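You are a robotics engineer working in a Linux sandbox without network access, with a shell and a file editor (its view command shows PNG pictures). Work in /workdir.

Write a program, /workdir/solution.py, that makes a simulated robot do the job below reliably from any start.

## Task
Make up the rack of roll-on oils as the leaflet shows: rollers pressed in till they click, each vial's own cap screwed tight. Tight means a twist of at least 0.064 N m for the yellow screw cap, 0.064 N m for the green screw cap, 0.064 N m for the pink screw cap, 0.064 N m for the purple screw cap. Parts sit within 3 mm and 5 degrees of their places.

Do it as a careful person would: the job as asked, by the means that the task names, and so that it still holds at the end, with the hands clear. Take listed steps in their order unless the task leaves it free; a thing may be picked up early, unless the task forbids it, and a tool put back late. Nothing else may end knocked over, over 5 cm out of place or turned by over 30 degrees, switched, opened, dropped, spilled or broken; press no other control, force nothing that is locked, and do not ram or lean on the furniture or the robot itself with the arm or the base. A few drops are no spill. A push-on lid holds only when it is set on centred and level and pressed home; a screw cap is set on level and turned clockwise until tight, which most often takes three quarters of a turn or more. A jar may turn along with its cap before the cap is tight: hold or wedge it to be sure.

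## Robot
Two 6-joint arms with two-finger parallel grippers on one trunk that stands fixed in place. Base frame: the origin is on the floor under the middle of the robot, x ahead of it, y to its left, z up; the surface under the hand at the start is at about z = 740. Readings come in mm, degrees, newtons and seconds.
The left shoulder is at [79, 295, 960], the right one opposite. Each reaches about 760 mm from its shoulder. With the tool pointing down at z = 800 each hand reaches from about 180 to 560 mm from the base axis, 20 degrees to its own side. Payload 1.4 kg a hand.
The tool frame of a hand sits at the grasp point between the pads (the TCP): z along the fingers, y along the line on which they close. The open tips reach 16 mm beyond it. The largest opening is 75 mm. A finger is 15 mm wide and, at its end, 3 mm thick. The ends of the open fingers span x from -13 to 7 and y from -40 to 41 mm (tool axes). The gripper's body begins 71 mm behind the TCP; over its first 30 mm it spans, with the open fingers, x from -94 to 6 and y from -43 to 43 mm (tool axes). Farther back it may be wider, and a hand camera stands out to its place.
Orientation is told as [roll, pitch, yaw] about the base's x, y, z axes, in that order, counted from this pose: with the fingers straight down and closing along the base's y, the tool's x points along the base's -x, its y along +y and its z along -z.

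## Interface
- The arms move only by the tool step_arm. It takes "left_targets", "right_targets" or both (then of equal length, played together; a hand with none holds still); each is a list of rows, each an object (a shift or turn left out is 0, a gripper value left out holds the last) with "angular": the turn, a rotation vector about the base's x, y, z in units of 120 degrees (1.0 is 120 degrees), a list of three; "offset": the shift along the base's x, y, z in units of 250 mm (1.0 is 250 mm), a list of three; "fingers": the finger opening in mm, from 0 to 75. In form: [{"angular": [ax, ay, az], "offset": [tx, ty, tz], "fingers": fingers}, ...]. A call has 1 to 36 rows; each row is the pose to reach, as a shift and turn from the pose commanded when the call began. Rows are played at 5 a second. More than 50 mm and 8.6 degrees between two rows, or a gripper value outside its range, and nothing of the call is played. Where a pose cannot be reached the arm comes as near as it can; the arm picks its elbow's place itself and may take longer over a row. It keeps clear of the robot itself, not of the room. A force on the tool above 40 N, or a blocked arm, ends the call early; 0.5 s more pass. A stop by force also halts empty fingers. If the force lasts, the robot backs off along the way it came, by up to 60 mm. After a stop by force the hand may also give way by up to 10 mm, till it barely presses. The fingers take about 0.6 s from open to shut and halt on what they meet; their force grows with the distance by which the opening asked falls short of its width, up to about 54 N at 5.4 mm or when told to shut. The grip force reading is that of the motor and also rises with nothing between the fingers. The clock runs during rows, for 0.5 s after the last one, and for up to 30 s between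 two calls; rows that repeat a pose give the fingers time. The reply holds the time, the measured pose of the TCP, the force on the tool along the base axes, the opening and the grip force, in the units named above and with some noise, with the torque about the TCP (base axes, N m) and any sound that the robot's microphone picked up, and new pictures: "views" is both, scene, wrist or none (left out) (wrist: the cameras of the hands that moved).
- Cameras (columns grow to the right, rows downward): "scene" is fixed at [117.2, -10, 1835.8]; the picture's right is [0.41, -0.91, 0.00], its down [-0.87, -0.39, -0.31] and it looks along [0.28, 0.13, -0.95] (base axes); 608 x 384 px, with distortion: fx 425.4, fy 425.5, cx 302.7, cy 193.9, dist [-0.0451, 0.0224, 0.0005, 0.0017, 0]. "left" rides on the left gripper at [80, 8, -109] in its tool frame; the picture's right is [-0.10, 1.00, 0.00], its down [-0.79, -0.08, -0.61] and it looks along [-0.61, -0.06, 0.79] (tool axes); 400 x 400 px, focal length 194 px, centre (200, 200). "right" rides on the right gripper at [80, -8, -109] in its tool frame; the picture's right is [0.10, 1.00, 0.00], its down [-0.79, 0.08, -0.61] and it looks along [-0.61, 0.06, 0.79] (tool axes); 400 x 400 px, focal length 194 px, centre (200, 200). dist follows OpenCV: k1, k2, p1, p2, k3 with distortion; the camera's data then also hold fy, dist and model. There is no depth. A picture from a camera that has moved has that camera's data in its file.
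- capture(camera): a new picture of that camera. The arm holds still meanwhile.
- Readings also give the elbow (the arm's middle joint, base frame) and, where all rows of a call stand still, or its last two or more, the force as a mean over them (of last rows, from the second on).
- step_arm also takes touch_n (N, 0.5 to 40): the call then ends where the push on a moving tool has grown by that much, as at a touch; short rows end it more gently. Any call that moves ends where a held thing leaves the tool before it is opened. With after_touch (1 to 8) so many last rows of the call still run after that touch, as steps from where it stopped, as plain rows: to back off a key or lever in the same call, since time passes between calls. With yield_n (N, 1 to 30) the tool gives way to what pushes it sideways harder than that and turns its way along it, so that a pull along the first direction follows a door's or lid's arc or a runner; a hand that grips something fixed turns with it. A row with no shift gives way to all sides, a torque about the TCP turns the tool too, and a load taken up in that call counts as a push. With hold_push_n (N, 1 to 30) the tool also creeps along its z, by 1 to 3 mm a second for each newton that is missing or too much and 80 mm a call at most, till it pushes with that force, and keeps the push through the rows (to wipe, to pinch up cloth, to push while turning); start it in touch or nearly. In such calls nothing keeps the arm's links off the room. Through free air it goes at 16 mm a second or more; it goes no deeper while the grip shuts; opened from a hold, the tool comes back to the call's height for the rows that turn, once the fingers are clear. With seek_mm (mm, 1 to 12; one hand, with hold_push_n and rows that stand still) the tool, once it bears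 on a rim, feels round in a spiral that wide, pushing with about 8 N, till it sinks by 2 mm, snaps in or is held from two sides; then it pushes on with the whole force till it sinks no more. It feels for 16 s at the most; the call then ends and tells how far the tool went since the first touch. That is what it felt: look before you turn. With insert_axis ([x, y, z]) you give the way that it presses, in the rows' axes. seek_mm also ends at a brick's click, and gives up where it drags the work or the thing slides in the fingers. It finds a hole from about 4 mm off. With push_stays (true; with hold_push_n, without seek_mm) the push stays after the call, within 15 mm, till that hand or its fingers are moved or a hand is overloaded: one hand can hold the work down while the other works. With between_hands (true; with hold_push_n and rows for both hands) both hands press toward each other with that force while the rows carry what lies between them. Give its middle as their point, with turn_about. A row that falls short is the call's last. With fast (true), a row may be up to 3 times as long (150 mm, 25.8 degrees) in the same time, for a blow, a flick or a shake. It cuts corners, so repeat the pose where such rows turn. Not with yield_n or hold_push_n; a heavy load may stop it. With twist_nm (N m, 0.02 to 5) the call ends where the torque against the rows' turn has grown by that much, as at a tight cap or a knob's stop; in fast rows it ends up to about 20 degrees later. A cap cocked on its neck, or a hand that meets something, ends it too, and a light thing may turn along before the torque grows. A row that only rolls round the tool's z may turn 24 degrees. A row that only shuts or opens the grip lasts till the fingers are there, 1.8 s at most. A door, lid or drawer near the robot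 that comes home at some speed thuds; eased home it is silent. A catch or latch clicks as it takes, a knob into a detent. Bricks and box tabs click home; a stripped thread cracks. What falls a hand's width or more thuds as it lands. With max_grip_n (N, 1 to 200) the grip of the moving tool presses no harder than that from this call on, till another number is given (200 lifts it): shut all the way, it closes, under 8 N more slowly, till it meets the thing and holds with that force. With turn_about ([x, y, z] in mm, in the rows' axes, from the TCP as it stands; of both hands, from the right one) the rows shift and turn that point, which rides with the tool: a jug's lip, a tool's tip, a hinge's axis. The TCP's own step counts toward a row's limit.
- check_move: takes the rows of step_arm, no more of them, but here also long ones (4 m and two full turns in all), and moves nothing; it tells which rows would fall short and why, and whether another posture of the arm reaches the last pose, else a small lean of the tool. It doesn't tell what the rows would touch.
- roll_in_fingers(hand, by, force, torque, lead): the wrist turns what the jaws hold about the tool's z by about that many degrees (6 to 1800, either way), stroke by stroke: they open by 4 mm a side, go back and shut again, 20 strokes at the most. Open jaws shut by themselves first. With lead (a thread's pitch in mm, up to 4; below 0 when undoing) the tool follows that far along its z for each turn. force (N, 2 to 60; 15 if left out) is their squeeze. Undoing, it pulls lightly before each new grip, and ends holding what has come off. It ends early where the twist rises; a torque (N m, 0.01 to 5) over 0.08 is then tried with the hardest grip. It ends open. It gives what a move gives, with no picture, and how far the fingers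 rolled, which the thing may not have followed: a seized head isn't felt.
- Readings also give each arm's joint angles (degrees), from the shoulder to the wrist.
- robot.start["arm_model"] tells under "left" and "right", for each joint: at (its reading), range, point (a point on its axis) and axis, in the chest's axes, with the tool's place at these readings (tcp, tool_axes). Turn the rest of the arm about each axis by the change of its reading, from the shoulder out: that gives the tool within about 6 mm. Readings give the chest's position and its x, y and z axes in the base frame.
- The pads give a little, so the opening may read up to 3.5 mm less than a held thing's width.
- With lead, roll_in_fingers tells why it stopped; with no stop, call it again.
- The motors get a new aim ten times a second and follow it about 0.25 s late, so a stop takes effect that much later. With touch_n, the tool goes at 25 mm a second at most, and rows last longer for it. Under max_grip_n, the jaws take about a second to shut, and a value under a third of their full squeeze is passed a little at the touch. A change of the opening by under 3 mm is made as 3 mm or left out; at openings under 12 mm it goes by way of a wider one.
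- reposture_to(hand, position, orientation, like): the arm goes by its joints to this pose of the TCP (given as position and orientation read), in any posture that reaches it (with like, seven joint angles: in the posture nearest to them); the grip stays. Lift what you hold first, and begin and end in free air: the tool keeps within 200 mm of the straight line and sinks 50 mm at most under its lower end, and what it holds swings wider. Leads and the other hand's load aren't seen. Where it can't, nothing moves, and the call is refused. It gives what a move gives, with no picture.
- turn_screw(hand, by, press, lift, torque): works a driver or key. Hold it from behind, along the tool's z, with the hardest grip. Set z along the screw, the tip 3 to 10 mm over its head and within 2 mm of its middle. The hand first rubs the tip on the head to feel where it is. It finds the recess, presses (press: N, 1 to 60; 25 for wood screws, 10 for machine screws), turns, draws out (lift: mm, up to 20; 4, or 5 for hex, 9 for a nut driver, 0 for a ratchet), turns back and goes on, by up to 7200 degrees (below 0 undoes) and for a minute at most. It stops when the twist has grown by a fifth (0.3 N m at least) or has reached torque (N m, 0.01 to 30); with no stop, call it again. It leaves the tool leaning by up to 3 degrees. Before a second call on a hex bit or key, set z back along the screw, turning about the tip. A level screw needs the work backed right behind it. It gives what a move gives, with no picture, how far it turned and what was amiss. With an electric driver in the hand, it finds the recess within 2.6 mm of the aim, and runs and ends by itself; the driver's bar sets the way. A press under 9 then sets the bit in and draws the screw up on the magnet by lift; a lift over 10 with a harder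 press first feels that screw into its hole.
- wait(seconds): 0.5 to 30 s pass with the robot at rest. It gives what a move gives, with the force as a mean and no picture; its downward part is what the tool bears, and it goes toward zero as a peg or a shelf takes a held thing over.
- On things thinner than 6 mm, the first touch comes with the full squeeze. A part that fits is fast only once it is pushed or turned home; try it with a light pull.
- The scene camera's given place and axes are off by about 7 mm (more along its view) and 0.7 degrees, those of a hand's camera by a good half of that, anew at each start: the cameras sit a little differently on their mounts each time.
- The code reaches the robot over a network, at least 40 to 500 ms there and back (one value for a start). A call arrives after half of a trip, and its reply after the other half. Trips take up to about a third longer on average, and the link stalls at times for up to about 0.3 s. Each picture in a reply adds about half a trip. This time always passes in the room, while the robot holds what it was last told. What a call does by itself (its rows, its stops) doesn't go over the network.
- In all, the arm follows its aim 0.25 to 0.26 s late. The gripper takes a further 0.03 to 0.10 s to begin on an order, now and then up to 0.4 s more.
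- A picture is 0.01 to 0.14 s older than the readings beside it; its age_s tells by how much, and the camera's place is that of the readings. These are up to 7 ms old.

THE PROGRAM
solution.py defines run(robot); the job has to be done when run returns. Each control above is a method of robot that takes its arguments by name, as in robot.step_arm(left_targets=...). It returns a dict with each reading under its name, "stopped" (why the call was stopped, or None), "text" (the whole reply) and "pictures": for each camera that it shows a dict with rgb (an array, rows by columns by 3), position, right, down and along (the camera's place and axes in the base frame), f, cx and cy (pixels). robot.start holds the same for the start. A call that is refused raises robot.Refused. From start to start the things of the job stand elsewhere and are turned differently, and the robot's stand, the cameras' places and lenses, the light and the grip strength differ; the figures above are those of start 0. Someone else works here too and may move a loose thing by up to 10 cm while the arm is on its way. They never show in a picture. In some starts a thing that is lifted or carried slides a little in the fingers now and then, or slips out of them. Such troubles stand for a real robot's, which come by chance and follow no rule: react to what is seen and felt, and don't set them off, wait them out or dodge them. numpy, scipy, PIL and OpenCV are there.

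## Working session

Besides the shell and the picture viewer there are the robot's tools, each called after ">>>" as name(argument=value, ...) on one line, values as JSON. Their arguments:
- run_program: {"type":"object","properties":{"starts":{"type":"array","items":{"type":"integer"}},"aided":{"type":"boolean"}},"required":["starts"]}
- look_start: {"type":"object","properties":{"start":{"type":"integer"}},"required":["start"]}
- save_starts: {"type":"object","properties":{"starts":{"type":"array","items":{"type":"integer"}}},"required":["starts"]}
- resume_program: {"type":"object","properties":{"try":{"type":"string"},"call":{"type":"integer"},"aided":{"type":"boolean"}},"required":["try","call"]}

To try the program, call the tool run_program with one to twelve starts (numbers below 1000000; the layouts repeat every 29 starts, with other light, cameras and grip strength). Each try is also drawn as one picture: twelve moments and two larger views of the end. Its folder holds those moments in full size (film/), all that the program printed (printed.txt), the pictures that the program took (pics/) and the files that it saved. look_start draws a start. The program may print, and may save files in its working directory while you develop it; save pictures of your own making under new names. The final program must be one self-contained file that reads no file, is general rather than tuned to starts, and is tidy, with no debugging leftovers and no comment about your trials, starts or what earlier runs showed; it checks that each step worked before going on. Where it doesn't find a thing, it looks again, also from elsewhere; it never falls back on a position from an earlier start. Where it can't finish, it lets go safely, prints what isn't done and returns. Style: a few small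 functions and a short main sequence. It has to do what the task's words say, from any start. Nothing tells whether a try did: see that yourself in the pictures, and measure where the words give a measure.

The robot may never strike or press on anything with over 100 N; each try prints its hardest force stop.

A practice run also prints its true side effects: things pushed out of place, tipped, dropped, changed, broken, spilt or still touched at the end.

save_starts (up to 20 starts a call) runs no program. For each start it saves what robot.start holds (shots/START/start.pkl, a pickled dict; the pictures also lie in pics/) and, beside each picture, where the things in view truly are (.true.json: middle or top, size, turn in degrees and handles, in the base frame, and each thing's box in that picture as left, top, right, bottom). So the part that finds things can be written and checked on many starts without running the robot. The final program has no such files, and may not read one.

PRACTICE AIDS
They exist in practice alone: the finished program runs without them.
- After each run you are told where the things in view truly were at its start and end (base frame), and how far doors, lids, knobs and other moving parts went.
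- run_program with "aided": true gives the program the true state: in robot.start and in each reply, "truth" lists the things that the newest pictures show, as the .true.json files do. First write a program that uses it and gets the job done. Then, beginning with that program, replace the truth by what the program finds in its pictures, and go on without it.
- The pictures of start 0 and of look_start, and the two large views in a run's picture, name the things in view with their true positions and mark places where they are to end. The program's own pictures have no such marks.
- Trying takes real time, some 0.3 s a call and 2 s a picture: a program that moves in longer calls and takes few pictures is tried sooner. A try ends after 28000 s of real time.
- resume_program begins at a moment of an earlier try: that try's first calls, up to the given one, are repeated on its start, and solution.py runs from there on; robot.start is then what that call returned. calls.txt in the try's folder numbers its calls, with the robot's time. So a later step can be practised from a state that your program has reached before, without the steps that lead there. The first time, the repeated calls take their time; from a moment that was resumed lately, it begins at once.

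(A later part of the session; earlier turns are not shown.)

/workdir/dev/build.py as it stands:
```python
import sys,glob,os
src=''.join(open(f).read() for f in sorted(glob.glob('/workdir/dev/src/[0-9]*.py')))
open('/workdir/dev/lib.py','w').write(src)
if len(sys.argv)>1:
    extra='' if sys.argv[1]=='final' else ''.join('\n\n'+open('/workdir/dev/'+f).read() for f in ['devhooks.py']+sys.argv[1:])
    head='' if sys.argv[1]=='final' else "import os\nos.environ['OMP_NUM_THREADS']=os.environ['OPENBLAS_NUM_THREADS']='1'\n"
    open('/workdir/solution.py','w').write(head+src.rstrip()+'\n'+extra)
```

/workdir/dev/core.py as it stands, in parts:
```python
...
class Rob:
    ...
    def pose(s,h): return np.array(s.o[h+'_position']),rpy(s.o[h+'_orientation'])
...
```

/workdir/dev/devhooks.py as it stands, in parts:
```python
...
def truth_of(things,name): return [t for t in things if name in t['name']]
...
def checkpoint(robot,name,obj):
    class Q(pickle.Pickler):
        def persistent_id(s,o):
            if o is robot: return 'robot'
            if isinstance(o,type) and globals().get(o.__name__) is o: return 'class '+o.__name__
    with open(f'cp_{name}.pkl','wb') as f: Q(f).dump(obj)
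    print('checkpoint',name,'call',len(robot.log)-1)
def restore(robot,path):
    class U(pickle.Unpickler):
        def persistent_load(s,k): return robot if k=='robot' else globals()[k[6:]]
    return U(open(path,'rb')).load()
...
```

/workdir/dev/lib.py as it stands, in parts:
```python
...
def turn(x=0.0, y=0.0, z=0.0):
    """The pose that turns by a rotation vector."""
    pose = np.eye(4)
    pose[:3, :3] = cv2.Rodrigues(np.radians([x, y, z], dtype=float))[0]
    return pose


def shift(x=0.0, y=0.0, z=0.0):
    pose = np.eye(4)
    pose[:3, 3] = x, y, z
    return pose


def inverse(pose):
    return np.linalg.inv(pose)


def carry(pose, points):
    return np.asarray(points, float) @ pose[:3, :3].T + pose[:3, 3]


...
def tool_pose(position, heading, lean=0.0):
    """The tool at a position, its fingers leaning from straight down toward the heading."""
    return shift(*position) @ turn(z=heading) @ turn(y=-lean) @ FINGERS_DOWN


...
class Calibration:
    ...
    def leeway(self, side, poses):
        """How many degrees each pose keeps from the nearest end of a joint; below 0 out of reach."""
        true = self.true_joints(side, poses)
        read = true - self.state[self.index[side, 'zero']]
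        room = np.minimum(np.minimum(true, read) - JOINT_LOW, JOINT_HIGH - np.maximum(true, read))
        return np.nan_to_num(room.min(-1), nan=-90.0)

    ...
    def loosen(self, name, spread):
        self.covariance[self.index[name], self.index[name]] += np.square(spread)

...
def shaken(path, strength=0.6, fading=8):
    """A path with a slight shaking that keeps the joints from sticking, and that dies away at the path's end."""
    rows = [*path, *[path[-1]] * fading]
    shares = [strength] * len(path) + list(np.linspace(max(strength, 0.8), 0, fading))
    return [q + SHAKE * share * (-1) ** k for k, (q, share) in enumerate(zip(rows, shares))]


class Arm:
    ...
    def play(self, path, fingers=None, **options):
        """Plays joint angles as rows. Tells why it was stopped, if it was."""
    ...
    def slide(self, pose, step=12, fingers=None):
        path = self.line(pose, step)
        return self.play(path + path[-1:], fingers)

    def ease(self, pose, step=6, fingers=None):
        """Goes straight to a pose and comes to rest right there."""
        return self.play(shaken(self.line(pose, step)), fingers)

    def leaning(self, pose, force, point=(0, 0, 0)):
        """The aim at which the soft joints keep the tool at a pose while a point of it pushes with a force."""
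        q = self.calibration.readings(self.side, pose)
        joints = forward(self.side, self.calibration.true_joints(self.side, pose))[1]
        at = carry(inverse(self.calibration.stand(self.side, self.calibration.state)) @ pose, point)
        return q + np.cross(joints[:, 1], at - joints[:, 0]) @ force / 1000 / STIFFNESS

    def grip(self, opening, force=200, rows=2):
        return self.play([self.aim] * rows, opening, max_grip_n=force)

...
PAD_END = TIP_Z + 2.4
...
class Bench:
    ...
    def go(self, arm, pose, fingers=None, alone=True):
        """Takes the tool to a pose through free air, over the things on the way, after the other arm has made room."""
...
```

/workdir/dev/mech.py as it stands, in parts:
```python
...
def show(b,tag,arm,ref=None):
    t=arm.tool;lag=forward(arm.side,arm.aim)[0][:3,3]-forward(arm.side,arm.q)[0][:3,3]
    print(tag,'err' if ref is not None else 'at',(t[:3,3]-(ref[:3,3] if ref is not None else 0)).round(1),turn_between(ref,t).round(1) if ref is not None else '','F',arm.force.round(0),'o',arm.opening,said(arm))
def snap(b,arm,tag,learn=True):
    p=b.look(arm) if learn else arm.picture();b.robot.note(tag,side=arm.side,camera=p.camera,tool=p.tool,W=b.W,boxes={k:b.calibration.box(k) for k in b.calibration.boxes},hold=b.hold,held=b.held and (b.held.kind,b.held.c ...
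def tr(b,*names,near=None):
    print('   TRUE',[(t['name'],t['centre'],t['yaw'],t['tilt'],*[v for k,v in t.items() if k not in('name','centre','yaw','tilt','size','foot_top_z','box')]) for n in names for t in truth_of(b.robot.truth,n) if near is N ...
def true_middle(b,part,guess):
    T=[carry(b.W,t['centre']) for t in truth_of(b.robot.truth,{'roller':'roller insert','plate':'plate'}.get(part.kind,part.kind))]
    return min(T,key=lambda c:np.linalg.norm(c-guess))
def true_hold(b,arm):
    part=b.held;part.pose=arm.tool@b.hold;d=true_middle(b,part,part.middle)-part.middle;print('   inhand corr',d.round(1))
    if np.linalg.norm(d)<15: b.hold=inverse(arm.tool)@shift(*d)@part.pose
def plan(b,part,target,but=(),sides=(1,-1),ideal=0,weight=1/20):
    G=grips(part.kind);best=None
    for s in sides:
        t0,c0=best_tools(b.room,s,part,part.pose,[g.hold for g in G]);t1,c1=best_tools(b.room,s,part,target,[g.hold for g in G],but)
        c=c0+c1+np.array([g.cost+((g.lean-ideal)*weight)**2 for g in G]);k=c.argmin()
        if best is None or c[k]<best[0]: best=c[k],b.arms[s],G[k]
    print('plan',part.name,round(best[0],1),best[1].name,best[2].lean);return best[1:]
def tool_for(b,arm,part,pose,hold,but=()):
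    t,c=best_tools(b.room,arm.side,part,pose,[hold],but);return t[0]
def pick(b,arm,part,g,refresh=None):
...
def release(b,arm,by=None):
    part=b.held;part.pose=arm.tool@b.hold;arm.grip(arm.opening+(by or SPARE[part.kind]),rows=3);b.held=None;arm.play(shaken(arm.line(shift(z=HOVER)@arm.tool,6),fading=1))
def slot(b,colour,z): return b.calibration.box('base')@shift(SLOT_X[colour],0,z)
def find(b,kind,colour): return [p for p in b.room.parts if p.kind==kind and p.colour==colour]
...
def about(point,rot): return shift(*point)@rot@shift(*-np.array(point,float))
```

>>> resume_program(try="013_start28", call=72, aided=true)

```text
start 28: the program ran to its end; ended at 293 s after 52 calls; force stops 0; side effects: none; picture: runs/014_start28/film.png
truly, at the start (base frame, mm): bamboo base middle [445.0, 30.0, 763.0], turned -90.0 degrees; hole plate middle [545.0, 40.0, 756.0], turned -90.0 degrees; yellow oil vial middle [525.0, 210.0, 786.0], turned -90.0 degrees; green oil vial middle [411.0, 339.0, 786.0], turned -59.0 degrees; pink oil vial middle [600.0, 328.0, 786.0], turned -46.0 degrees; purple oil vial middle [420.0, 206.0, 786.0], turned -40.0 degrees; roller insert middle [618.0, -87.0, 760.0], turned 93.0 degrees; yellow screw cap middle [606.0, -308.0, 763.0], turned -82.0 degrees; roller insert middle [646.0, -4.0, 751.0], turned -80.0 degrees; green screw cap middle [499.0, -285.0, 763.0], turned 17.0 degrees; roller insert middle [388.0, -128.0, 760.0], turned 17.0 degrees; pink screw cap middle [451.0, -155.0, 763.0], turned -93.0 degrees; roller insert middle [622.0, -235.0, 760.0], turned -133.0 degrees; purple screw cap middle [307.0, -231.0, 754.0], turned -36.0 degrees; oil board middle [505.0, 30.0, 744.0], turned -90.0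 degrees; roller block middle [560.0, -198.0, 755.0], turned -90.0 degrees
truly, at the end (base frame, mm): bamboo base middle [439.0, 36.0, 763.0], turned -91.0 degrees; hole plate middle [439.0, 35.0, 778.0], turned -90.0 degrees; yellow oil vial middle [439.0, 120.0, 792.0], turned -105.0 degrees; green oil vial middle [411.0, 339.0, 786.0], turned -60.0 degrees; pink oil vial middle [600.0, 328.0, 786.0], turned -46.0 degrees; purple oil vial middle [420.0, 206.0, 786.0], turned -40.0 degrees; roller insert middle [618.0, -87.0, 760.0], turned 93.0 degrees; yellow screw cap middle [606.0, -308.0, 763.0], turned -82.0 degrees; roller insert middle [646.0, -4.0, 751.0], turned -80.0 degrees; green screw cap middle [499.0, -285.0, 763.0], turned 17.0 degrees; roller insert middle [388.0, -128.0, 760.0], turned 17.0 degrees; pink screw cap middle [451.0, -155.0, 763.0], turned -93.0 degrees; roller insert middle [622.0, -235.0, 760.0], turned -133.0 degrees; purple screw cap middle [307.0, -231.0, 754.0], turned -36.0 degrees; oil board middle [505.0, 30.0, 744.0], turned -90.0 degrees; roller block middle [560.0, -198.0, 755.0], turned -90.0 degrees
6.0, 1), ('bamboo base', [439.0, 35.0, 763.0], -91.0, 0)]
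tilt 0 err (1.5, 0) err [ 0.   0.3 -0.9] [-0.   0.2 -0.2] F [ 0.  0. -0.] o 28.1 
   TRUE [('yellow oil vial', [442.0, 120.0, 811.0], -105.0, 0), ('bamboo base', [440.0, 35.0, 763.0], -91.0, 0)]
   inhand corr [1.  0.7 0.1]
   TRUE [('yellow oil vial', [439.0, 121.0, 828.0], -105.0, 1), ('bamboo base', [439.0, 35.0, 763.0], -91.0, 0)]
tilt 0 err (0, -2.5) err [-1.2 -1.9 -1.6] [0.2 0.3 0.2] F [-0. -1. -1.] o 28.1 
   TRUE [('yellow oil vial', [439.0, 118.0, 810.0], -105.0, 1), ('bamboo base', [439.0, 35.0, 763.0], -91.0, 0)]
   inhand corr [-0.7  0.7  0.3]
   TRUE [('yellow oil vial', [437.0, 121.0, 829.0], -105.0, 1), ('bamboo base', [439.0, 35.0, 763.0], -91.0, 0)]
tilt 12 err (2, 0) err [ 1.1  1.6 -2.7] [0.2 0.6 0. ] F [ 3. -2. -1.] o 28.1 
   TRUE [('yellow oil vial', [441.0, 120.0, 809.0], -105.0, 1), ('bamboo base', [439.0, 35.0, 763.0], -91.0, 0)]
   inhand corr [ 0.1 -0.4  0.1]
   TRUE [('yellow oil vial', [438.0, 119.0, 829.0], -105.0, 1), ('bamboo base', [439.0, 35.0, 763.0], -91.0, 0)]
tilt 12 err (-2, 0) err [-2.4 -0.2  9.7] [-0.3 -0.1 -0.1] F [-1. -0.  5.] o 28.1 
   TRUE [('yellow oil vial', [438.0, 118.0, 822.0], -105.0, 0), ('bamboo base', [439.0, 35.0, 763.0], -91.0, 0)]
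   inhand corr [-0.1 -0.4 -1.1]
   TRUE [('yellow oil vial', [438.0, 119.0, 829.0], -105.0, 1), ('bamboo base', [440.0, 35.0, 763.0], -91.0, 0)]
tilt 12 err (0, 2) err [-0.3  1.9 -2.5] [-0.3  0.4  0. ] F [-0. -1. -1.] o 28.1 
   TRUE [('yellow oil vial', [440.0, 121.0, 810.0], -105.0, 1), ('bamboo base', [440.0, 36.0, 763.0], -91.0, 0)]
   inhand corr [0.3 0.9 0.2]
   TRUE [('yellow oil vial', [439.0, 121.0, 829.0], -105.0, 1), ('bamboo base', [439.0, 36.0, 763.0], -91.0, 0)]
tilt 12 err (0, -2) err [-0.3 -0.6 -2.4] [0.3 0.4 0.1] F [ 0. -1. -1.] o 28.1 
   TRUE [('yellow oil vial', [440.0, 118.0, 810.0], -105.0, 1), ('bamboo base', [439.0, 36.0, 763.0], -91.0, 0)]
   inhand corr [ 0.2 -0.7  0.5]
   TRUE [('yellow oil vial', [439.0, 119.0, 830.0], -105.0, 1), ('bamboo base', [439.0, 36.0, 763.0], -91.0, 0)]
tilt 0 err (0, 0) err [-0.7  0.1 -0.5] [ 0.   0.3 -0.1] F [ 0. -0. -0.] o 28.1 
   TRUE [('yellow oil vial', [439.0, 120.0, 811.0], -105.0, 1), ('bamboo base', [439.0, 36.0, 763.0], -91.0, 0)]
floor err [-0.3  0.6 -0.2] [-0.1  0.  -0.2] F [-1.  1. -0.] o 28.1 
   TRUE [('yellow oil vial', [439.0, 120.0, 792.0], -105.0, 0), ('bamboo base', [439.0, 36.0, 763.0], -91.0, 0)]
checkpoint vial_done call 52
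calls 52 cpu 2
```

```bash
cd /workdir/dev; head -12 ../runs/014_start28/printed.txt | cut -c1-200; ls ../runs/014_start28/pics | head -50 | tr '\n' ' '; cat mont.py; head -3 ../runs/014_start28/calls.txt;  tail -2 ../runs/014_start28/calls.txt
```

```text
plan yellow vial 0.0 left 20
 down err [ 0.2 -0.6  0.6] [ 0.  -0.2 -0.1] F [-0. -1.  1.] o 42.9 
 grip err [ 0.3 -0.3  0.6] [ 0.1 -0.2 -0. ] F [ 1. -0.  1.] o 28.1 
   inhand corr [ 0.2 -0.2  0. ]
   inhand corr [-0.2  0.2  0.5]
checkpoint vial_hover call 8
   inhand corr [ 0.1  0.5 -0.1]
   TRUE [('yellow oil vial', [440.0, 121.0, 829.0], -106.0, 1), ('bamboo base', [440.0, 35.0, 763.0], -91.0, 0)]
tilt 0 err (0, 0) err [-1.4  0.5 -2.3] [ 0.3  0.2 -0.2] F [ 0. -1. -1.] o 28.1 
   TRUE [('yellow oil vial', [440.0, 119.0, 810.0], -106.0, 1), ('bamboo base', [440.0, 35.0, 763.0], -91.0, 0)]
   inhand corr [-0.6 -1.2  0.6]
   TRUE [('yellow oil vial', [439.0, 119.0, 830.0], -106.0, 1), ('bamboo base', [439.0, 35.0, 763.0], -91.0, 0)]
095_left.json 095_left.png 097_left.json 097_left.png 102_left.json 102_left.png 104_left.json 104_left.png 106_left.json 106_left.png 110_left.json 110_left.png 112_left.json 112_left.png 116_left.json 116_left.png 118_left.json 118_left.png 122_left.json 122_left.png 124_left.json 124_left.png 128_left.json 128_left.png 130_left.json 130_left.png 134_left.json 134_left.png 136_left.json 136_left.png 140_left.json 140_left.png 142_left.json 142_left.png 146_left.json 146_left.png 148_left.json 148_left.png 152_left.json 152_left.png 156_left.json 156_left.png import sys,cv2,numpy as np
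def mont(files,cols,scale=1.0,out='view/m.png',labels=None):
    ims=[cv2.imread(f) if isinstance(f,str) else f for f in files]
    ims=[cv2.resize(i,None,fx=scale,fy=scale,interpolation=cv2.INTER_CUBIC) for i in ims]
    h=max(i.shape[0] for i in ims); w=max(i.shape[1] for i in ims)
    rows=(len(ims)+cols-1)//cols
    M=np.zeros((rows*h,cols*w,3),np.uint8)
    for k,i in enumerate(ims):
        r,c=divmod(k,cols); M[r*h:r*h+i.shape[0],c*w:c*w+i.shape[1]]=i
        lab=labels[k] if labels else (files[k][-28:] if isinstance(files[k],str) else str(k))
        cv2.putText(M,lab,(c*w+3,r*h+12),0,0.4,(0,255,255),1)
    cv2.imwrite(out,M)
if __name__=='__main__':
    mont(sys.argv[4:],int(sys.argv[1]),float(sys.argv[2]),sys.argv[3])
1 1.8 s reposture_to
2 3.7 s reposture_to
3 7.0 s step_arm
123 292.0 s step_arm
124 292.3 s capture
```

```bash
cd /workdir/dev
cat >> mech.py <<'E'
def press(b,arm,tool,forces,point,tag='press',rows=3):
    for f in forces:
        q=arm.leaning(tool,np.array([0,0,-f]),point)
        path=list(np.linspace(arm.aim,q,rows+1)[1:])
        arm.play(shaken(path,0.5,4));show(b,f' {tag} {f}',arm,tool)
E
cat > exp7.py <<'E'
@spied
def run(robot):
    b=restore(robot,'/workdir/runs/014_start28/cp_vial_done.pkl');c=b.calibration
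    roller=min(find(b,'roller','white'),key=lambda p:p.pose[0,3]);vial=find(b,'vial','yellow')[0]
    arm,g=plan(b,roller,slot(b,'yellow',821),(vial,),ideal=15)
    pick(b,arm,roller,g);true_hold(b,arm)
    tool=tool_for(b,arm,roller,slot(b,'yellow',821),b.hold,(vial,));b.go(arm,shift(z=40)@tool);c.loosen('base',(2,2,.5));snap(b,arm,'over');true_hold(b,arm)
    checkpoint(robot,'roller_hover',b)
    for err in ((2,0),(0,-2),(0,3.5),(0,0)):
        arm.ease(shift(z=16)@tool);snap(b,arm,'over');true_hold(b,arm);tr(b,'yellow oil','roller i',near=tool[:3,3])
        v=true_middle(b,vial,vial.middle);P=shift(v[0],v[1],821)
        tool=tool_for(b,arm,roller,P,b.hold,(vial,));arm.ease(shift(*err,3)@tool,2);show(b,f'err {err}',arm,tool);snap(b,arm,'in',False);tr(b,'yellow oil','roller i',near=tool[:3,3])
    checkpoint(robot,'roller_on',b)
    for f in (3,6,10,14,18,24):
        press(b,arm,tool,[f],b.hold[:3,3]);snap(b,arm,'press',False);tr(b,'yellow oil','roller i',near=tool[:3,3])
    press(b,arm,tool,[10,0],b.hold[:3,3])
    release(b,arm);c.loosen('base',(3,3,1));snap(b,arm,'after');tr(b,'yellow oil','roller i',near=tool[:3,3]);checkpoint(robot,'roller_done',b)
E
python3 build.py mech.py exp7.py
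```

```text
(no output)
```

>>> resume_program(try="014_start28", call=124, aided=true)

```text
start 28: the program ran to its end; ended at 367 s after 41 calls; force stops 0; side effects: none; picture: runs/015_start28/film.png
truly, at the start (base frame, mm): bamboo base middle [445.0, 30.0, 763.0], turned -90.0 degrees; hole plate middle [545.0, 40.0, 756.0], turned -90.0 degrees; yellow oil vial middle [525.0, 210.0, 786.0], turned -90.0 degrees; green oil vial middle [411.0, 339.0, 786.0], turned -59.0 degrees; pink oil vial middle [600.0, 328.0, 786.0], turned -46.0 degrees; purple oil vial middle [420.0, 206.0, 786.0], turned -40.0 degrees; roller insert middle [618.0, -87.0, 760.0], turned 93.0 degrees; yellow screw cap middle [606.0, -308.0, 763.0], turned -82.0 degrees; roller insert middle [646.0, -4.0, 751.0], turned -80.0 degrees; green screw cap middle [499.0, -285.0, 763.0], turned 17.0 degrees; roller insert middle [388.0, -128.0, 760.0], turned 17.0 degrees; pink screw cap middle [451.0, -155.0, 763.0], turned -93.0 degrees; roller insert middle [622.0, -235.0, 760.0], turned -133.0 degrees; purple screw cap middle [307.0, -231.0, 754.0], turned -36.0 degrees; oil board middle [505.0, 30.0, 744.0], turned -90.0 degrees; roller block middle [560.0, -198.0, 755.0], turned -90.0 degrees
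truly, at the end (base frame, mm): bamboo base middle [440.0, 36.0, 763.0], turned -91.0 degrees; hole plate middle [439.0, 35.0, 778.0], turned -91.0 degrees; yellow oil vial middle [440.0, 120.0, 792.0], turned -104.0 degrees; green oil vial middle [411.0, 339.0, 786.0], turned -60.0 degrees; pink oil vial middle [600.0, 328.0, 786.0], turned -46.0 degrees; purple oil vial middle [420.0, 206.0, 786.0], turned -40.0 degrees; roller insert middle [618.0, -87.0, 760.0], turned 93.0 degrees; yellow screw cap middle [606.0, -308.0, 763.0], turned -82.0 degrees; roller insert middle [646.0, -4.0, 751.0], turned -80.0 degrees; green screw cap middle [499.0, -285.0, 763.0], turned 17.0 degrees; roller insert middle [440.0, 119.0, 834.0], turned 45.0 degrees; pink screw cap middle [451.0, -155.0, 763.0], turned -93.0 degrees; roller insert middle [622.0, -235.0, 760.0], turned -133.0 degrees; purple screw cap middle [307.0, -231.0, 754.0], turned -36.0 degrees; oil board middle [505.0, 30.0, 744.0], turned -90.0 degrees; roller block middle [560.0, -198.0, 755.0], turned -90.0 degrees
oller insert', [440.0, 119.0, 836.0], 47.0, 0)]
   inhand corr [-0.2 -0.4  0.2]
   TRUE [('yellow oil vial', [439.0, 120.0, 792.0], -105.0, 0), ('roller insert', [437.0, 120.0, 846.0], 47.0, 0)]
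err (0, -2) err [-0.1 -1.2  3.1] [ 0.2 -0.  -0.1] F [-1. -1.  0.] o 15.6 
   TRUE [('yellow oil vial', [439.0, 120.0, 792.0], -105.0, 0), ('roller insert', [439.0, 119.0, 835.0], 47.0, 0)]
   inhand corr [0.2 0.4 0.1]
   TRUE [('yellow oil vial', [439.0, 120.0, 792.0], -105.0, 0), ('roller insert', [438.0, 121.0, 846.0], 47.0, 1)]
err (0, 3.5) err [0.6 1.9 5.1] [-0.2 -0.3 -0.2] F [-2.  1.  1.] o 15.6 
   TRUE [('yellow oil vial', [439.0, 120.0, 792.0], -105.0, 1), ('roller insert', [440.0, 121.0, 838.0], 47.0, 0)]
   inhand corr [ 0.4 -0.4  0.4]
   TRUE [('yellow oil vial', [439.0, 120.0, 792.0], -105.0, 0), ('roller insert', [440.0, 120.0, 848.0], 47.0, 0)]
err (0, 0) err [ 0.7 -0.1  4.3] [-0.2 -0.2 -0.1] F [-2. -0. -1.] o 15.6 
   TRUE [('yellow oil vial', [439.0, 120.0, 792.0], -105.0, 0), ('roller insert', [439.0, 120.0, 836.0], 47.0, 0)]
checkpoint roller_on call 24
 press 3 err [-0.4 -0.6  1.6] [-0.2 -0.2 -0.2] F [-3.  2.  2.] o 15.6 
   TRUE [('yellow oil vial', [439.0, 120.0, 792.0], -105.0, 0), ('roller insert', [439.0, 120.0, 834.0], 47.0, 0)]
 press 6 err [-0.4 -0.1  1.1] [-0.2 -0.1 -0.1] F [ 1. -0.  7.] o 15.6 
   TRUE [('yellow oil vial', [439.0, 120.0, 792.0], -105.0, 0), ('roller insert', [439.0, 120.0, 833.0], 47.0, 0)]
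 press 10 err [-0.5  0.3  0.5] [-0.1  0.1 -0. ] F [ 0.  0. 10.] o 15.6 
   TRUE [('yellow oil vial', [439.0, 120.0, 792.0], -105.0, 0), ('roller insert', [439.0, 120.0, 833.0], 47.0, 0)]
 press 14 err [-0.9  0.4 -0. ] [ 0.1  0.2 -0.1] F [-1.  0. 14.] o 15.6 
   TRUE [('yellow oil vial', [439.0, 120.0, 792.0], -105.0, 0), ('roller insert', [439.0, 120.0, 833.0], 47.0, 0)]
 press 18 err [-1.7  0.1 -0.8] [ 0.1  0.3 -0.1] F [-1. -0. 17.] o 15.6 
   TRUE [('yellow oil vial', [439.0, 120.0, 792.0], -105.0, 0), ('roller insert', [439.0, 120.0, 833.0], 48.0, 0)]
 press 24 err [-4.3  0.9 -2.9] [ 0.4  0.9 -0.2] F [-1. -0. 24.] o 15.6 
   TRUE [('yellow oil vial', [439.0, 119.0, 791.0], -105.0, 0), ('roller insert', [439.0, 120.0, 833.0], 48.0, 0)]
 press 10 err [-0.1 -0.2  0.3] [-0.   0.2 -0.1] F [-1.  0. 10.] o 15.6 
 press 0 err [ 1.1 -0.9  2. ] [-0.3 -0.4 -0.3] F [0. 0. 1.] o 15.6 
   TRUE [('yellow oil vial', [440.0, 120.0, 792.0], -104.0, 0), ('roller insert', [440.0, 119.0, 834.0], 45.0, 0)]
checkpoint roller_done call 41
calls 41 cpu 2
```

```bash
cd /workdir; head -14 runs/015_start28/printed.txt | cut -c1-220
```

```text
plan roller 0.1 left 20
 down err [ 0.1 -0.8  0.5] [-0.   0.1  0. ] F [ 0. -0.  0.] o 29.4 
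 grip err [ 0.1 -0.4 -0. ] [-0.1  0.1 -0. ] F [ 0. -0.  0.] o 15.6 
   inhand corr [0.3 0.1 0.8]
   inhand corr [ 1.2 -0.5  0.9]
checkpoint roller_hover call 8
   inhand corr [-0.7 -0.  -0.3]
   TRUE [('yellow oil vial', [439.0, 120.0, 792.0], -105.0, 0), ('roller insert', [441.0, 119.0, 848.0], 47.0, 0)]
err (2, 0) err [ 1.1 -0.1  3.5] [-0.1  0.1 -0.1] F [-2.  1.  1.] o 15.6 
   TRUE [('yellow oil vial', [439.0, 120.0, 792.0], -105.0, 0), ('roller insert', [440.0, 119.0, 836.0], 47.0, 0)]
   inhand corr [-0.2 -0.4  0.2]
   TRUE [('yellow oil vial', [439.0, 120.0, 792.0], -105.0, 0), ('roller insert', [437.0, 120.0, 846.0], 47.0, 0)]
err (0, -2) err [-0.1 -1.2  3.1] [ 0.2 -0.  -0.1] F [-1. -1.  0.] o 15.6 
   TRUE [('yellow oil vial', [439.0, 120.0, 792.0], -105.0, 0), ('roller insert', [439.0, 119.0, 835.0], 47.0, 0)]
```

```bash
cd /workdir/dev
cat > exp7b.py <<'E'
@spied
def run(robot):
    b=restore(robot,'/workdir/runs/015_start28/cp_roller_done.pkl');c=b.calibration
    roller=max(find(b,'roller','white'),key=lambda p:p.pose[2,3]);vial=find(b,'vial','yellow')[0];arm=b.arms[1]
    tool=roller.pose@inverse(b.hold);tool=shift(z=4)@tool
    arm.ease(tool,4);arm.grip(0,30,6);show(b,'grip',arm,tool);snap(b,arm,'in',False);b.hold=inverse(arm.tool)@roller.pose;tool=shift(z=-2)@tool
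    for f in (4,8,12,16,20,24):
        press(b,arm,tool,[f],b.hold[:3,3]);snap(b,arm,'press',False);tr(b,'yellow oil','roller i',near=tool[:3,3])
        if 'click' in arm.reply['text']: print(arm.reply['text'][-300:],[k for k in arm.reply if not k.startswith(('left','right'))]);break
    press(b,arm,tool,[10,0],b.hold[:3,3]);b.held=roller
    release(b,arm);c.loosen('base',(3,3,1));snap(b,arm,'after');tr(b,'yellow oil','roller i',near=tool[:3,3]);checkpoint(robot,'roller_done',b)
E
python3 build.py mech.py exp7b.py
```

```text
(no output)
```

>>> resume_program(try="015_start28", call=165, aided=true)

```text
start 28: the program ran to its end; ended at 401 s after 20 calls; force stops 0; side effects: none; picture: runs/016_start28/film.png
truly, at the start (base frame, mm): bamboo base middle [445.0, 30.0, 763.0], turned -90.0 degrees; hole plate middle [545.0, 40.0, 756.0], turned -90.0 degrees; yellow oil vial middle [525.0, 210.0, 786.0], turned -90.0 degrees; green oil vial middle [411.0, 339.0, 786.0], turned -59.0 degrees; pink oil vial middle [600.0, 328.0, 786.0], turned -46.0 degrees; purple oil vial middle [420.0, 206.0, 786.0], turned -40.0 degrees; roller insert middle [618.0, -87.0, 760.0], turned 93.0 degrees; yellow screw cap middle [606.0, -308.0, 763.0], turned -82.0 degrees; roller insert middle [646.0, -4.0, 751.0], turned -80.0 degrees; green screw cap middle [499.0, -285.0, 763.0], turned 17.0 degrees; roller insert middle [388.0, -128.0, 760.0], turned 17.0 degrees; pink screw cap middle [451.0, -155.0, 763.0], turned -93.0 degrees; roller insert middle [622.0, -235.0, 760.0], turned -133.0 degrees; purple screw cap middle [307.0, -231.0, 754.0], turned -36.0 degrees; oil board middle [505.0, 30.0, 744.0], turned -90.0 degrees; roller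 block middle [560.0, -198.0, 755.0], turned -90.0 degrees
truly, at the end (base frame, mm): bamboo base middle [440.0, 35.0, 763.0], turned -91.0 degrees; hole plate middle [439.0, 35.0, 778.0], turned -91.0 degrees; yellow oil vial middle [439.0, 120.0, 792.0], turned -104.0 degrees; green oil vial middle [411.0, 339.0, 786.0], turned -60.0 degrees; pink oil vial middle [600.0, 328.0, 786.0], turned -46.0 degrees; purple oil vial middle [420.0, 206.0, 786.0], turned -40.0 degrees; roller insert middle [618.0, -87.0, 760.0], turned 93.0 degrees; yellow screw cap middle [606.0, -308.0, 763.0], turned -82.0 degrees; roller insert middle [646.0, -4.0, 751.0], turned -80.0 degrees; green screw cap middle [499.0, -285.0, 763.0], turned 17.0 degrees; roller insert middle [439.0, 120.0, 832.0], turned 45.0 degrees; pink screw cap middle [451.0, -155.0, 763.0], turned -93.0 degrees; roller insert middle [622.0, -235.0, 760.0], turned -133.0 degrees; purple screw cap middle [307.0, -231.0, 754.0], turned -36.0 degrees; oil board middle [505.0, 30.0, 744.0], turned -90.0 degrees; roller block middle [560.0, -198.0, 755.0], turned -90.0 degrees
grip err [-0.2 -0.1  0. ] [-0. -0. -0.] F [-1.  0. -0.] o 15.6 
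 press 4 err [-0.3  0.2  1.1] [ 0.   0.1 -0. ] F [-1.  1.  4.] o 15.6 
   TRUE [('yellow oil vial', [440.0, 119.0, 792.0], -104.0, 0), ('roller insert', [440.0, 119.0, 833.0], 45.0, 1)]
 press 8 err [-0.7  0.2  0.4] [ 0.1 -0.1 -0. ] F [-2.  1.  8.] o 15.6 
   TRUE [('yellow oil vial', [440.0, 119.0, 792.0], -104.0, 0), ('roller insert', [440.0, 119.0, 833.0], 45.0, 1)]
 press 12 err [-0.7  0.4 -0.1] [ 0.2  0.2 -0.2] F [-0. -1. 12.] o 15.6 
   TRUE [('yellow oil vial', [440.0, 119.0, 792.0], -104.0, 0), ('roller insert', [440.0, 119.0, 833.0], 45.0, 1)]
 press 16 err [-1.5  0.8 -1.5] [ 0.1  0.  -0.1] F [-0. -0. 16.] o 15.6 heard: snap
   TRUE [('yellow oil vial', [440.0, 119.0, 792.0], -104.0, 0), ('roller insert', [440.0, 119.0, 832.0], 45.0, 1)]
 press 20 err [-2.2  0.5 -1.9] [ 0.2  0.3 -0.1] F [-1.  1. 18.] o 15.6 
   TRUE [('yellow oil vial', [440.0, 119.0, 792.0], -104.0, 0), ('roller insert', [440.0, 119.0, 832.0], 45.0, 1)]
 press 24 err [-4.1  2.3 -4.2] [ 0.6  0.9 -0.1] F [-1. -0. 22.] o 15.6 
   TRUE [('yellow oil vial', [441.0, 119.0, 792.0], -104.0, 0), ('roller insert', [441.0, 119.0, 832.0], 45.0, 0)]
 press 10 err [-0.3  0.2 -0.8] [ 0.1 -0.1 -0. ] F [-1.  0.  9.] o 15.6 
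 press 0 err [-0.3  0.2  0.7] [-0. -0. -0.] F [ 1. -0. -0.] o 15.6 
   TRUE [('yellow oil vial', [439.0, 120.0, 792.0], -104.0, 0), ('roller insert', [439.0, 120.0, 832.0], 45.0, 0)]
checkpoint roller_done call 20
calls 20 cpu 1
```

```bash
cd /workdir/dev
cat >> mech.py <<'E'
def stroke(b,arm,tool,axis,angle,force,pitch=0,step=6,shake=0.3):
    n=int(abs(angle)/step)+1;point=carry(inverse(tool),axis)
    tools=[shift(z=pitch*angle*k/n/360)@about(axis,turn(z=angle*k/n))@tool for k in range(1,n+1)]
    arm.play(shaken([arm.leaning(t,np.array([0,0,-force]),point) for t in tools],shake,2));return tools[-1]
E
cat > exp8.py <<'E'
@spied
def run(robot):
    b=restore(robot,'/workdir/runs/016_start28/cp_roller_done.pkl');c=b.calibration
    cap=find(b,'cap','yellow')[0];vial=find(b,'vial','yellow')[0];roller=max(find(b,'roller','white'),key=lambda p:p.pose[2,3])
    arm,g=plan(b,cap,slot(b,'yellow',816),(vial,roller),ideal=15)
    pick(b,arm,cap,g);true_hold(b,arm)
    tool=tool_for(b,arm,cap,slot(b,'yellow',816),b.hold,(vial,roller));b.go(arm,shift(z=55)@tool);c.loosen('base',(2,2,.5));snap(b,arm,'over');true_hold(b,arm)
    checkpoint(robot,'cap_hover',b)
    arm.ease(shift(z=34)@tool);snap(b,arm,'over');true_hold(b,arm);tr(b,'yellow',near=tool[:3,3])
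    v=true_middle(b,vial,vial.middle);P=shift(v[0],v[1],816);tool=tool_for(b,arm,cap,P,b.hold,(vial,roller))
    for z in (14,8,4,0,-4):
        arm.ease(shift(z=z)@tool,2);show(b,f'z {z}',arm,tool);snap(b,arm,'in',False);tr(b,'yellow',near=tool[:3,3])
    checkpoint(robot,'cap_on',b)
    tool=shift(z=arm.tool[2,3]-tool[2,3])@tool
    print([round(float(c.leeway(arm.side,about(v,turn(z=a))@tool))) for a in range(-90,91,15)])
    for k in range(2):
        tool=stroke(b,arm,tool,v,-20,3);show(b,'turn',arm,tool);snap(b,arm,'turn',False);tr(b,'yellow',near=tool[:3,3])
    press(b,arm,tool,[0],b.hold[:3,3])
    release(b,arm);snap(b,arm,'after');tr(b,'yellow',near=tool[:3,3]);checkpoint(robot,'cap_set',b)
E
python3 build.py mech.py exp8.py
```

```text
(no output)
```

>>> resume_program(try="016_start28", call=185, aided=true)

```text
start 28: the program ran to its end; ended at 460 s after 29 calls; force stops 0; side effects: none; picture: runs/017_start28/film.png
truly, at the start (base frame, mm): bamboo base middle [445.0, 30.0, 763.0], turned -90.0 degrees; hole plate middle [545.0, 40.0, 756.0], turned -90.0 degrees; yellow oil vial middle [525.0, 210.0, 786.0], turned -90.0 degrees; green oil vial middle [411.0, 339.0, 786.0], turned -59.0 degrees; pink oil vial middle [600.0, 328.0, 786.0], turned -46.0 degrees; purple oil vial middle [420.0, 206.0, 786.0], turned -40.0 degrees; roller insert middle [618.0, -87.0, 760.0], turned 93.0 degrees; yellow screw cap middle [606.0, -308.0, 763.0], turned -82.0 degrees; roller insert middle [646.0, -4.0, 751.0], turned -80.0 degrees; green screw cap middle [499.0, -285.0, 763.0], turned 17.0 degrees; roller insert middle [388.0, -128.0, 760.0], turned 17.0 degrees; pink screw cap middle [451.0, -155.0, 763.0], turned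 -93.0 degrees; roller insert middle [622.0, -235.0, 760.0], turned -133.0 degrees; purple screw cap middle [307.0, -231.0, 754.0], turned -36.0 degrees; oil board middle [505.0, 30.0, 744.0], turned -90.0 degrees; roller block middle [560.0, -198.0, 755.0], turned -90.0 degrees
truly, at the end (base frame, mm): bamboo base middle [440.0, 36.0, 763.0], turned -91.0 degrees; hole plate middle [439.0, 35.0, 778.0], turned -91.0 degrees; yellow oil vial middle [439.0, 119.0, 792.0], turned -120.0 degrees; green oil vial middle [411.0, 339.0, 786.0], turned -60.0 degrees; pink oil vial middle [600.0, 328.0, 786.0], turned -46.0 degrees; purple oil vial middle [420.0, 206.0, 786.0], turned -40.0 degrees; roller insert middle [618.0, -87.0, 760.0], turned 93.0 degrees; yellow screw cap middle [439.0, 119.0, 837.0], turned -76.0 degrees; roller insert middle [646.0, -4.0, 751.0], turned -80.0 degrees; green screw cap middle [499.0, -285.0, 763.0], turned 17.0 degrees; roller insert middle [439.0, 119.0, 832.0], turned 29.0 degrees; pink screw cap middle [451.0, -155.0, 763.0], turned -93.0 degrees; roller insert middle [622.0, -235.0, 760.0], turned -133.0 degrees; purple screw cap middle [307.0, -231.0, 754.0], turned -36.0 degrees; oil board middle [505.0, 30.0, 744.0], turned -90.0 degrees; roller block middle [560.0, -198.0, 755.0], turned -90.0 degrees
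plan yellow cap 0.6 right 30
 down err [ 0.6 -1.4  0.2] [-0. -0. -0.] F [ 3. -0. -1.] o 39.0 
 grip err [ 0.5 -0.4 -0. ] [ 0.1 -0.   0. ] F [ 0. -0.  0.] o 25.5 
   inhand corr [0.6 0.  0.3]
   inhand corr [0.2 1.1 0.3]
checkpoint cap_hover call 9
   inhand corr [ 0.2 -0.  -0.1]
   TRUE [('yellow oil vial', [439.0, 120.0, 792.0], -104.0, 0), ('yellow screw cap', [441.0, 119.0, 863.0], -37.0, 0)]
z 14 err [-0.2 -0.7 13.6] [-0.1  0.2 -0.1] F [ 0.  0. -1.] o 25.5 
   TRUE [('yellow oil vial', [439.0, 120.0, 792.0], -104.0, 0), ('yellow screw cap', [439.0, 119.0, 844.0], -36.0, 0)]
z 8 err [ 0.1 -0.7  6.9] [-0.1 -0.1 -0.1] F [-1.  0. -1.] o 25.5 
   TRUE [('yellow oil vial', [439.0, 119.0, 792.0], -105.0, 0), ('yellow screw cap', [439.0, 119.0, 837.0], -36.0, 0)]
z 4 err [ 0.4 -0.9  6.5] [-0.  -0.  -0.1] F [-1. -0.  1.] o 25.5 
   TRUE [('yellow oil vial', [439.0, 118.0, 792.0], -105.0, 0), ('yellow screw cap', [439.0, 119.0, 837.0], -36.0, 0)]
z 0 err [ 0.3 -0.1  6.6] [ 0.2 -0.2  0. ] F [ 1. -2.  2.] o 25.5 
   TRUE [('yellow oil vial', [439.0, 119.0, 792.0], -105.0, 0), ('yellow screw cap', [439.0, 119.0, 837.0], -36.0, 0)]
z -4 err [0.8 0.9 6.5] [ 0.4 -0.5  0. ] F [-0. -0.  2.] o 25.5 
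   TRUE [('yellow oil vial', [440.0, 119.0, 792.0], -105.0, 1), ('yellow screw cap', [440.0, 120.0, 837.0], -36.0, 1)]
checkpoint cap_on call 21
[-90, -90, -90, 15, 30, 37, 39, 38, 32, 20, -90, -90, -90]
turn err [ 1.2  0.4 -0. ] [ 0.   0.  -0.1] F [1. 1. 4.] o 25.5 
   TRUE [('yellow oil vial', [439.0, 120.0, 792.0], -114.0, 1), ('yellow screw cap', [440.0, 120.0, 837.0], -56.0, 1)]
turn err [ 1.3 -0.   0. ] [ 0.3 -0.1 -0. ] F [-1. -2.  0.] o 25.5 
   TRUE [('yellow oil vial', [439.0, 120.0, 792.0], -119.0, 1), ('yellow screw cap', [440.0, 120.0, 837.0], -76.0, 1)]
 press 0 err [1.6 0.  0.7] [ 0.  -0.2 -0.2] F [-0. -1. -1.] o 25.5 
   TRUE [('yellow oil vial', [439.0, 119.0, 792.0], -120.0, 0), ('yellow screw cap', [439.0, 119.0, 837.0], -76.0, 0)]
checkpoint cap_set call 29
calls 29 cpu 2
```

```bash
cd /workdir; head -12 runs/017_start28/printed.txt | cut -c1-220
```

```text
plan yellow cap 0.6 right 30
 down err [ 0.6 -1.4  0.2] [-0. -0. -0.] F [ 3. -0. -1.] o 39.0 
 grip err [ 0.5 -0.4 -0. ] [ 0.1 -0.   0. ] F [ 0. -0.  0.] o 25.5 
   inhand corr [0.6 0.  0.3]
   inhand corr [0.2 1.1 0.3]
checkpoint cap_hover call 9
   inhand corr [ 0.2 -0.  -0.1]
   TRUE [('yellow oil vial', [439.0, 120.0, 792.0], -104.0, 0), ('yellow screw cap', [441.0, 119.0, 863.0], -37.0, 0)]
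z 14 err [-0.2 -0.7 13.6] [-0.1  0.2 -0.1] F [ 0.  0. -1.] o 25.5 
   TRUE [('yellow oil vial', [439.0, 120.0, 792.0], -104.0, 0), ('yellow screw cap', [439.0, 119.0, 844.0], -36.0, 0)]
z 8 err [ 0.1 -0.7  6.9] [-0.1 -0.1 -0.1] F [-1.  0. -1.] o 25.5 
   TRUE [('yellow oil vial', [439.0, 119.0, 792.0], -105.0, 0), ('yellow screw cap', [439.0, 119.0, 837.0], -36.0, 0)]
```

```bash
cd /workdir/dev
cat >> mech.py <<'E'
def yaws(b,colour):
    v,c=[truth_of(b.robot.truth,f'{colour} {k}') for k in ('oil','screw')]
    return [(t[0]['centre'],t[0]['yaw'],t[0]['tilt']) if t else None for t in (v,c)]
E
cat > exp9.py <<'E'
@spied
def run(robot):
    b=restore(robot,'/workdir/runs/017_start28/cp_cap_set.pkl');c=b.calibration
    cap=find(b,'cap','yellow')[0];arm=b.arms[1]
    v=carry(b.W,(439.3,119.3,822.5));P=shift(*v)
    at=lambda h:P@shift(0,0,19)@tool_pose((0,0,0),h,0)@shift(1,0,11-PAD_END)
    print([(h,round(float(c.leeway(1,at(h))))) for h in range(-150,121,30)])
    b.go(arm,shift(z=40)@at(50),40);snap(b,arm,'over')
    for force in (12,20,20):
        tool=at(50);arm.ease(tool,4);arm.grip(0,25,6);show(b,'grip',arm,tool);press(b,arm,tool,[force/2,force],carry(inverse(tool),v),'p')
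        for k in range(4):
            tool=stroke(b,arm,tool,v,-40,force,2);show(b,' turn',arm,tool);snap(b,arm,'turn',False);print('     ',yaws(b,'yellow'),arm.reply['left_wrist_torque'])
        press(b,arm,tool,[0],carry(inverse(tool),v),'p',5);arm.grip(40,rows=3);arm.slide(shift(z=25)@tool);stroke(b,arm,shift(z=25)@tool,v,160,0,0,7,0);snap(b,arm,'open',False);print('     ',yaws(b,'yellow'))
        checkpoint(robot,f'stroke',b)
E
python3 build.py mech.py exp9.py
```

```text
(no output)
```

>>> resume_program(try="017_start28", call=214, aided=true)

```text
start 28: the program ran to its end; ended at 582 s after 54 calls; force stops 0; side effects: none; picture: runs/018_start28/film.png
truly, at the start (base frame, mm): bamboo base middle [445.0, 30.0, 763.0], turned -90.0 degrees; hole plate middle [545.0, 40.0, 756.0], turned -90.0 degrees; yellow oil vial middle [525.0, 210.0, 786.0], turned -90.0 degrees; green oil vial middle [411.0, 339.0, 786.0], turned -59.0 degrees; pink oil vial middle [600.0, 328.0, 786.0], turned -46.0 degrees; purple oil vial middle [420.0, 206.0, 786.0], turned -40.0 degrees; roller insert middle [618.0, -87.0, 760.0], turned 93.0 degrees; yellow screw cap middle [606.0, -308.0, 763.0], turned -82.0 degrees; roller insert middle [646.0, -4.0, 751.0], turned -80.0 degrees; green screw cap middle [499.0, -285.0, 763.0], turned 17.0 degrees; roller insert middle [388.0, -128.0, 760.0], turned 17.0 degrees; pink screw cap middle [451.0, -155.0, 763.0], turned -93.0 degrees; roller insert middle [622.0, -235.0, 760.0], turned -133.0 degrees; purple screw cap middle [307.0, -231.0, 754.0], turned -36.0 degrees; oil board middle [505.0, 30.0, 744.0], turned -90.0 degrees; roller block middle [560.0, -198.0, 755.0], turned -90.0 degrees
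truly, at the end (base frame, mm): bamboo base middle [440.0, 36.0, 763.0], turned -91.0 degrees; hole plate middle [439.0, 36.0, 778.0], turned -91.0 degrees; yellow oil vial middle [440.0, 119.0, 792.0], turned -127.0 degrees; green oil vial middle [411.0, 339.0, 786.0], turned -60.0 degrees; pink oil vial middle [600.0, 328.0, 786.0], turned -46.0 degrees; purple oil vial middle [420.0, 206.0, 786.0], turned -40.0 degrees; roller insert middle [618.0, -87.0, 760.0], turned 93.0 degrees; yellow screw cap middle [440.0, 119.0, 833.0], turned 167.0 degrees; roller insert middle [646.0, -4.0, 751.0], turned -80.0 degrees; green screw cap middle [499.0, -285.0, 763.0], turned 17.0 degrees; pink screw cap middle [451.0, -155.0, 763.0], turned -93.0 degrees; roller insert middle [622.0, -235.0, 760.0], turned -133.0 degrees; purple screw cap middle [307.0, -231.0, 754.0], turned -36.0 degrees; oil board middle [505.0, 30.0, 744.0], turned -90.0 degrees; roller block middle [560.0, -198.0, 755.0], turned -90.0 degrees; oil leaflet middle [811.0, 86.0, 873.0], turned -84.0 degrees
21.0, 0), ([439.0, 119.0, 836.0], 164.0, 0)] [-0.01, -0.01, 0.0]
 turn err [-0.9 -1.1 -2. ] [-0.5  0.1 -0.1] F [-2.  0. 11.] o 25.5 
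      [([439.0, 119.0, 792.0], -122.0, 0), ([439.0, 119.0, 835.0], 124.0, 0)] [-0.03, 0.01, -0.02]
 p 0 err [ 0.1  0.2 -0.2] [-0.1 -0.1 -0.1] F [ 1. -0.  0.] o 25.5 
      [([439.0, 120.0, 792.0], -122.0, 0), ([439.0, 120.0, 836.0], 123.0, 0)]
checkpoint stroke call 20
grip err [0.3 0.5 0.6] [ 0.2 -0.2 -0.1] F [-0.  0.  0.] o 25.0 
 p 10.0 err [ 0.3  1.7 -0.8] [ 0.5 -0.3 -0. ] F [ 1. -1.  9.] o 25.0 
 p 20 err [ 0.2  2.2 -2. ] [ 0.6 -0.1  0.1] F [-1. -2. 18.] o 25.0 
 turn err [ 0.3  0.5 -2. ] [ 0.  -0.3  0.2] F [ 0. -1. 20.] o 25.0 
      [([439.0, 120.0, 792.0], -123.0, 0), ([439.0, 120.0, 835.0], 84.0, 0)] [0.01, -0.04, 0.0]
 turn err [ 0.4 -0.5 -2.1] [-0.3 -0.2  0.1] F [-1.  0. 19.] o 25.0 
      [([440.0, 120.0, 792.0], -123.0, 0), ([440.0, 120.0, 835.0], 44.0, 0)] [-0.03, 0.01, -0.02]
 turn err [-0.2 -1.  -2.4] [-0.9  0.1  0.1] F [-2.  1. 19.] o 25.0 
      [([440.0, 120.0, 792.0], -124.0, 0), ([440.0, 120.0, 834.0], 4.0, 0)] [0.0, -0.05, -0.03]
 turn err [-1.1 -1.2 -2.8] [-0.7  0.5  0.1] F [-1.  1. 18.] o 25.0 
      [([440.0, 120.0, 792.0], -124.0, 0), ([440.0, 120.0, 834.0], -36.0, 0)] [-0.03, -0.04, -0.03]
 p 0 err [ 0.2 -0.1 -0.1] [ 0.  -0.1 -0. ] F [ 0. -0.  0.] o 25.0 
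      [([439.0, 120.0, 792.0], -125.0, 0), ([439.0, 120.0, 834.0], -37.0, 0)]
checkpoint stroke call 37
grip err [ 0.3 -0.2  0.3] [ 0.1 -0.1 -0.1] F [-0. -0.  0.] o 25.5 
 p 10.0 err [-0.1  0.3 -1.5] [ 0.3 -0.3 -0.1] F [-0.  0.  9.] o 25.5 
 p 20 err [-0.1  1.9 -2.7] [ 0.7  0.  -0.2] F [ 0. -0. 18.] o 25.5 
 turn err [-0.5  1.1 -4.1] [-0.   0.   0.1] F [-0.  0. 18.] o 25.5 
      [([440.0, 120.0, 792.0], -125.0, 0), ([440.0, 120.0, 834.0], -75.0, 0)] [-0.02, -0.08, -0.02]
 turn err [-0.5  0.7 -4.8] [-0.4  0.4  0.1] F [-1.  2. 18.] o 25.5 
      [([440.0, 120.0, 792.0], -125.0, 0), ([440.0, 121.0, 834.0], -114.0, 0)] [-0.03, -0.07, -0.02]
 turn err [-0.5  0.1 -6.6] [-0.4  0.5  0.3] F [ 1. -1. 18.] o 25.2 
      [([440.0, 120.0, 792.0], -126.0, 0), ([440.0, 120.0, 833.0], -152.0, 0)] [-0.05, -0.03, 0.01]
 turn err [-0.6  0.3 -6.9] [-0.3  0.6 -0.1] F [ 0.  0. 17.] o 25.2 
      [([440.0, 120.0, 792.0], -127.0, 0), ([440.0, 120.0, 833.0], 168.0, 0)] [-0.05, 0.0, -0.02]
 p 0 err [ 0.2 -0.6 -2.1] [-0.   0.1 -0.1] F [ 3. -1.  0.] o 25.2 
      [([440.0, 119.0, 792.0], -127.0, 0), ([440.0, 119.0, 833.0], 167.0, 0)]
checkpoint stroke call 54
calls 54 cpu 1
```

```bash
cd /workdir; head -22 runs/018_start28/printed.txt | cut -c1-200
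```

```text
[(-150, -3), (-120, 28), (-90, 24), (-60, 21), (-30, 19), (0, 20), (30, 23), (60, 27), (90, 8), (120, -24)]
grip err [-0.4 -0.2  0.4] [ 0.1 -0.1  0.1] F [-0.  0.  0.] o 25.5 
 p 6.0 err [ 0.6  1.  -0.4] [ 0.2 -0.  -0.2] F [ 0. -1.  7.] o 25.5 
 p 12 err [-0.1  1.  -1.1] [ 0.3 -0.  -0.1] F [-1. -0. 11.] o 25.5 
 turn err [-0.  -0.1 -1.1] [-0.2  0.   0.3] F [-4.  2. 11.] o 25.5 
      [([439.0, 119.0, 792.0], -120.0, 0), ([440.0, 120.0, 836.0], -116.0, 0)] [-0.02, -0.1, -0.03]
 turn err [ 0.3 -0.4 -1.2] [-0.5  0.1  0.3] F [ 1. -1. 12.] o 25.5 
      [([439.0, 119.0, 792.0], -121.0, 0), ([440.0, 120.0, 836.0], -156.0, 0)] [0.02, -0.06, 0.04]
 turn err [-0.2 -0.8 -1.6] [-0.4  0.1  0.1] F [-0.  1. 10.] o 25.5 
      [([439.0, 119.0, 792.0], -121.0, 0), ([439.0, 119.0, 836.0], 164.0, 0)] [-0.01, -0.01, 0.0]
 turn err [-0.9 -1.1 -2. ] [-0.5  0.1 -0.1] F [-2.  0. 11.] o 25.5 
      [([439.0, 119.0, 792.0], -122.0, 0), ([439.0, 119.0, 835.0], 124.0, 0)] [-0.03, 0.01, -0.02]
 p 0 err [ 0.1  0.2 -0.2] [-0.1 -0.1 -0.1] F [ 1. -0.  0.] o 25.5 
      [([439.0, 120.0, 792.0], -122.0, 0), ([439.0, 120.0, 836.0], 123.0, 0)]
checkpoint stroke call 20
grip err [0.3 0.5 0.6] [ 0.2 -0.2 -0.1] F [-0.  0.  0.] o 25.0 
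 p 10.0 err [ 0.3  1.7 -0.8] [ 0.5 -0.3 -0. ] F [ 1. -1.  9.] o 25.0 
 p 20 err [ 0.2  2.2 -2. ] [ 0.6 -0.1  0.1] F [-1. -2. 18.] o 25.0 
 turn err [ 0.3  0.5 -2. ] [ 0.  -0.3  0.2] F [ 0. -1. 20.] o 25.0 
      [([439.0, 120.0, 792.0], -123.0, 0), ([439.0, 120.0, 835.0], 84.0, 0)] [0.01, -0.04, 0.0]
 turn err [ 0.4 -0.5 -2.1] [-0.3 -0.2  0.1] F [-1.  0. 19.] o 25.0 
      [([440.0, 120.0, 792.0], -123.0, 0), ([440.0, 120.0, 835.0], 44.0, 0)] [-0.03, 0.01, -0.02]
```

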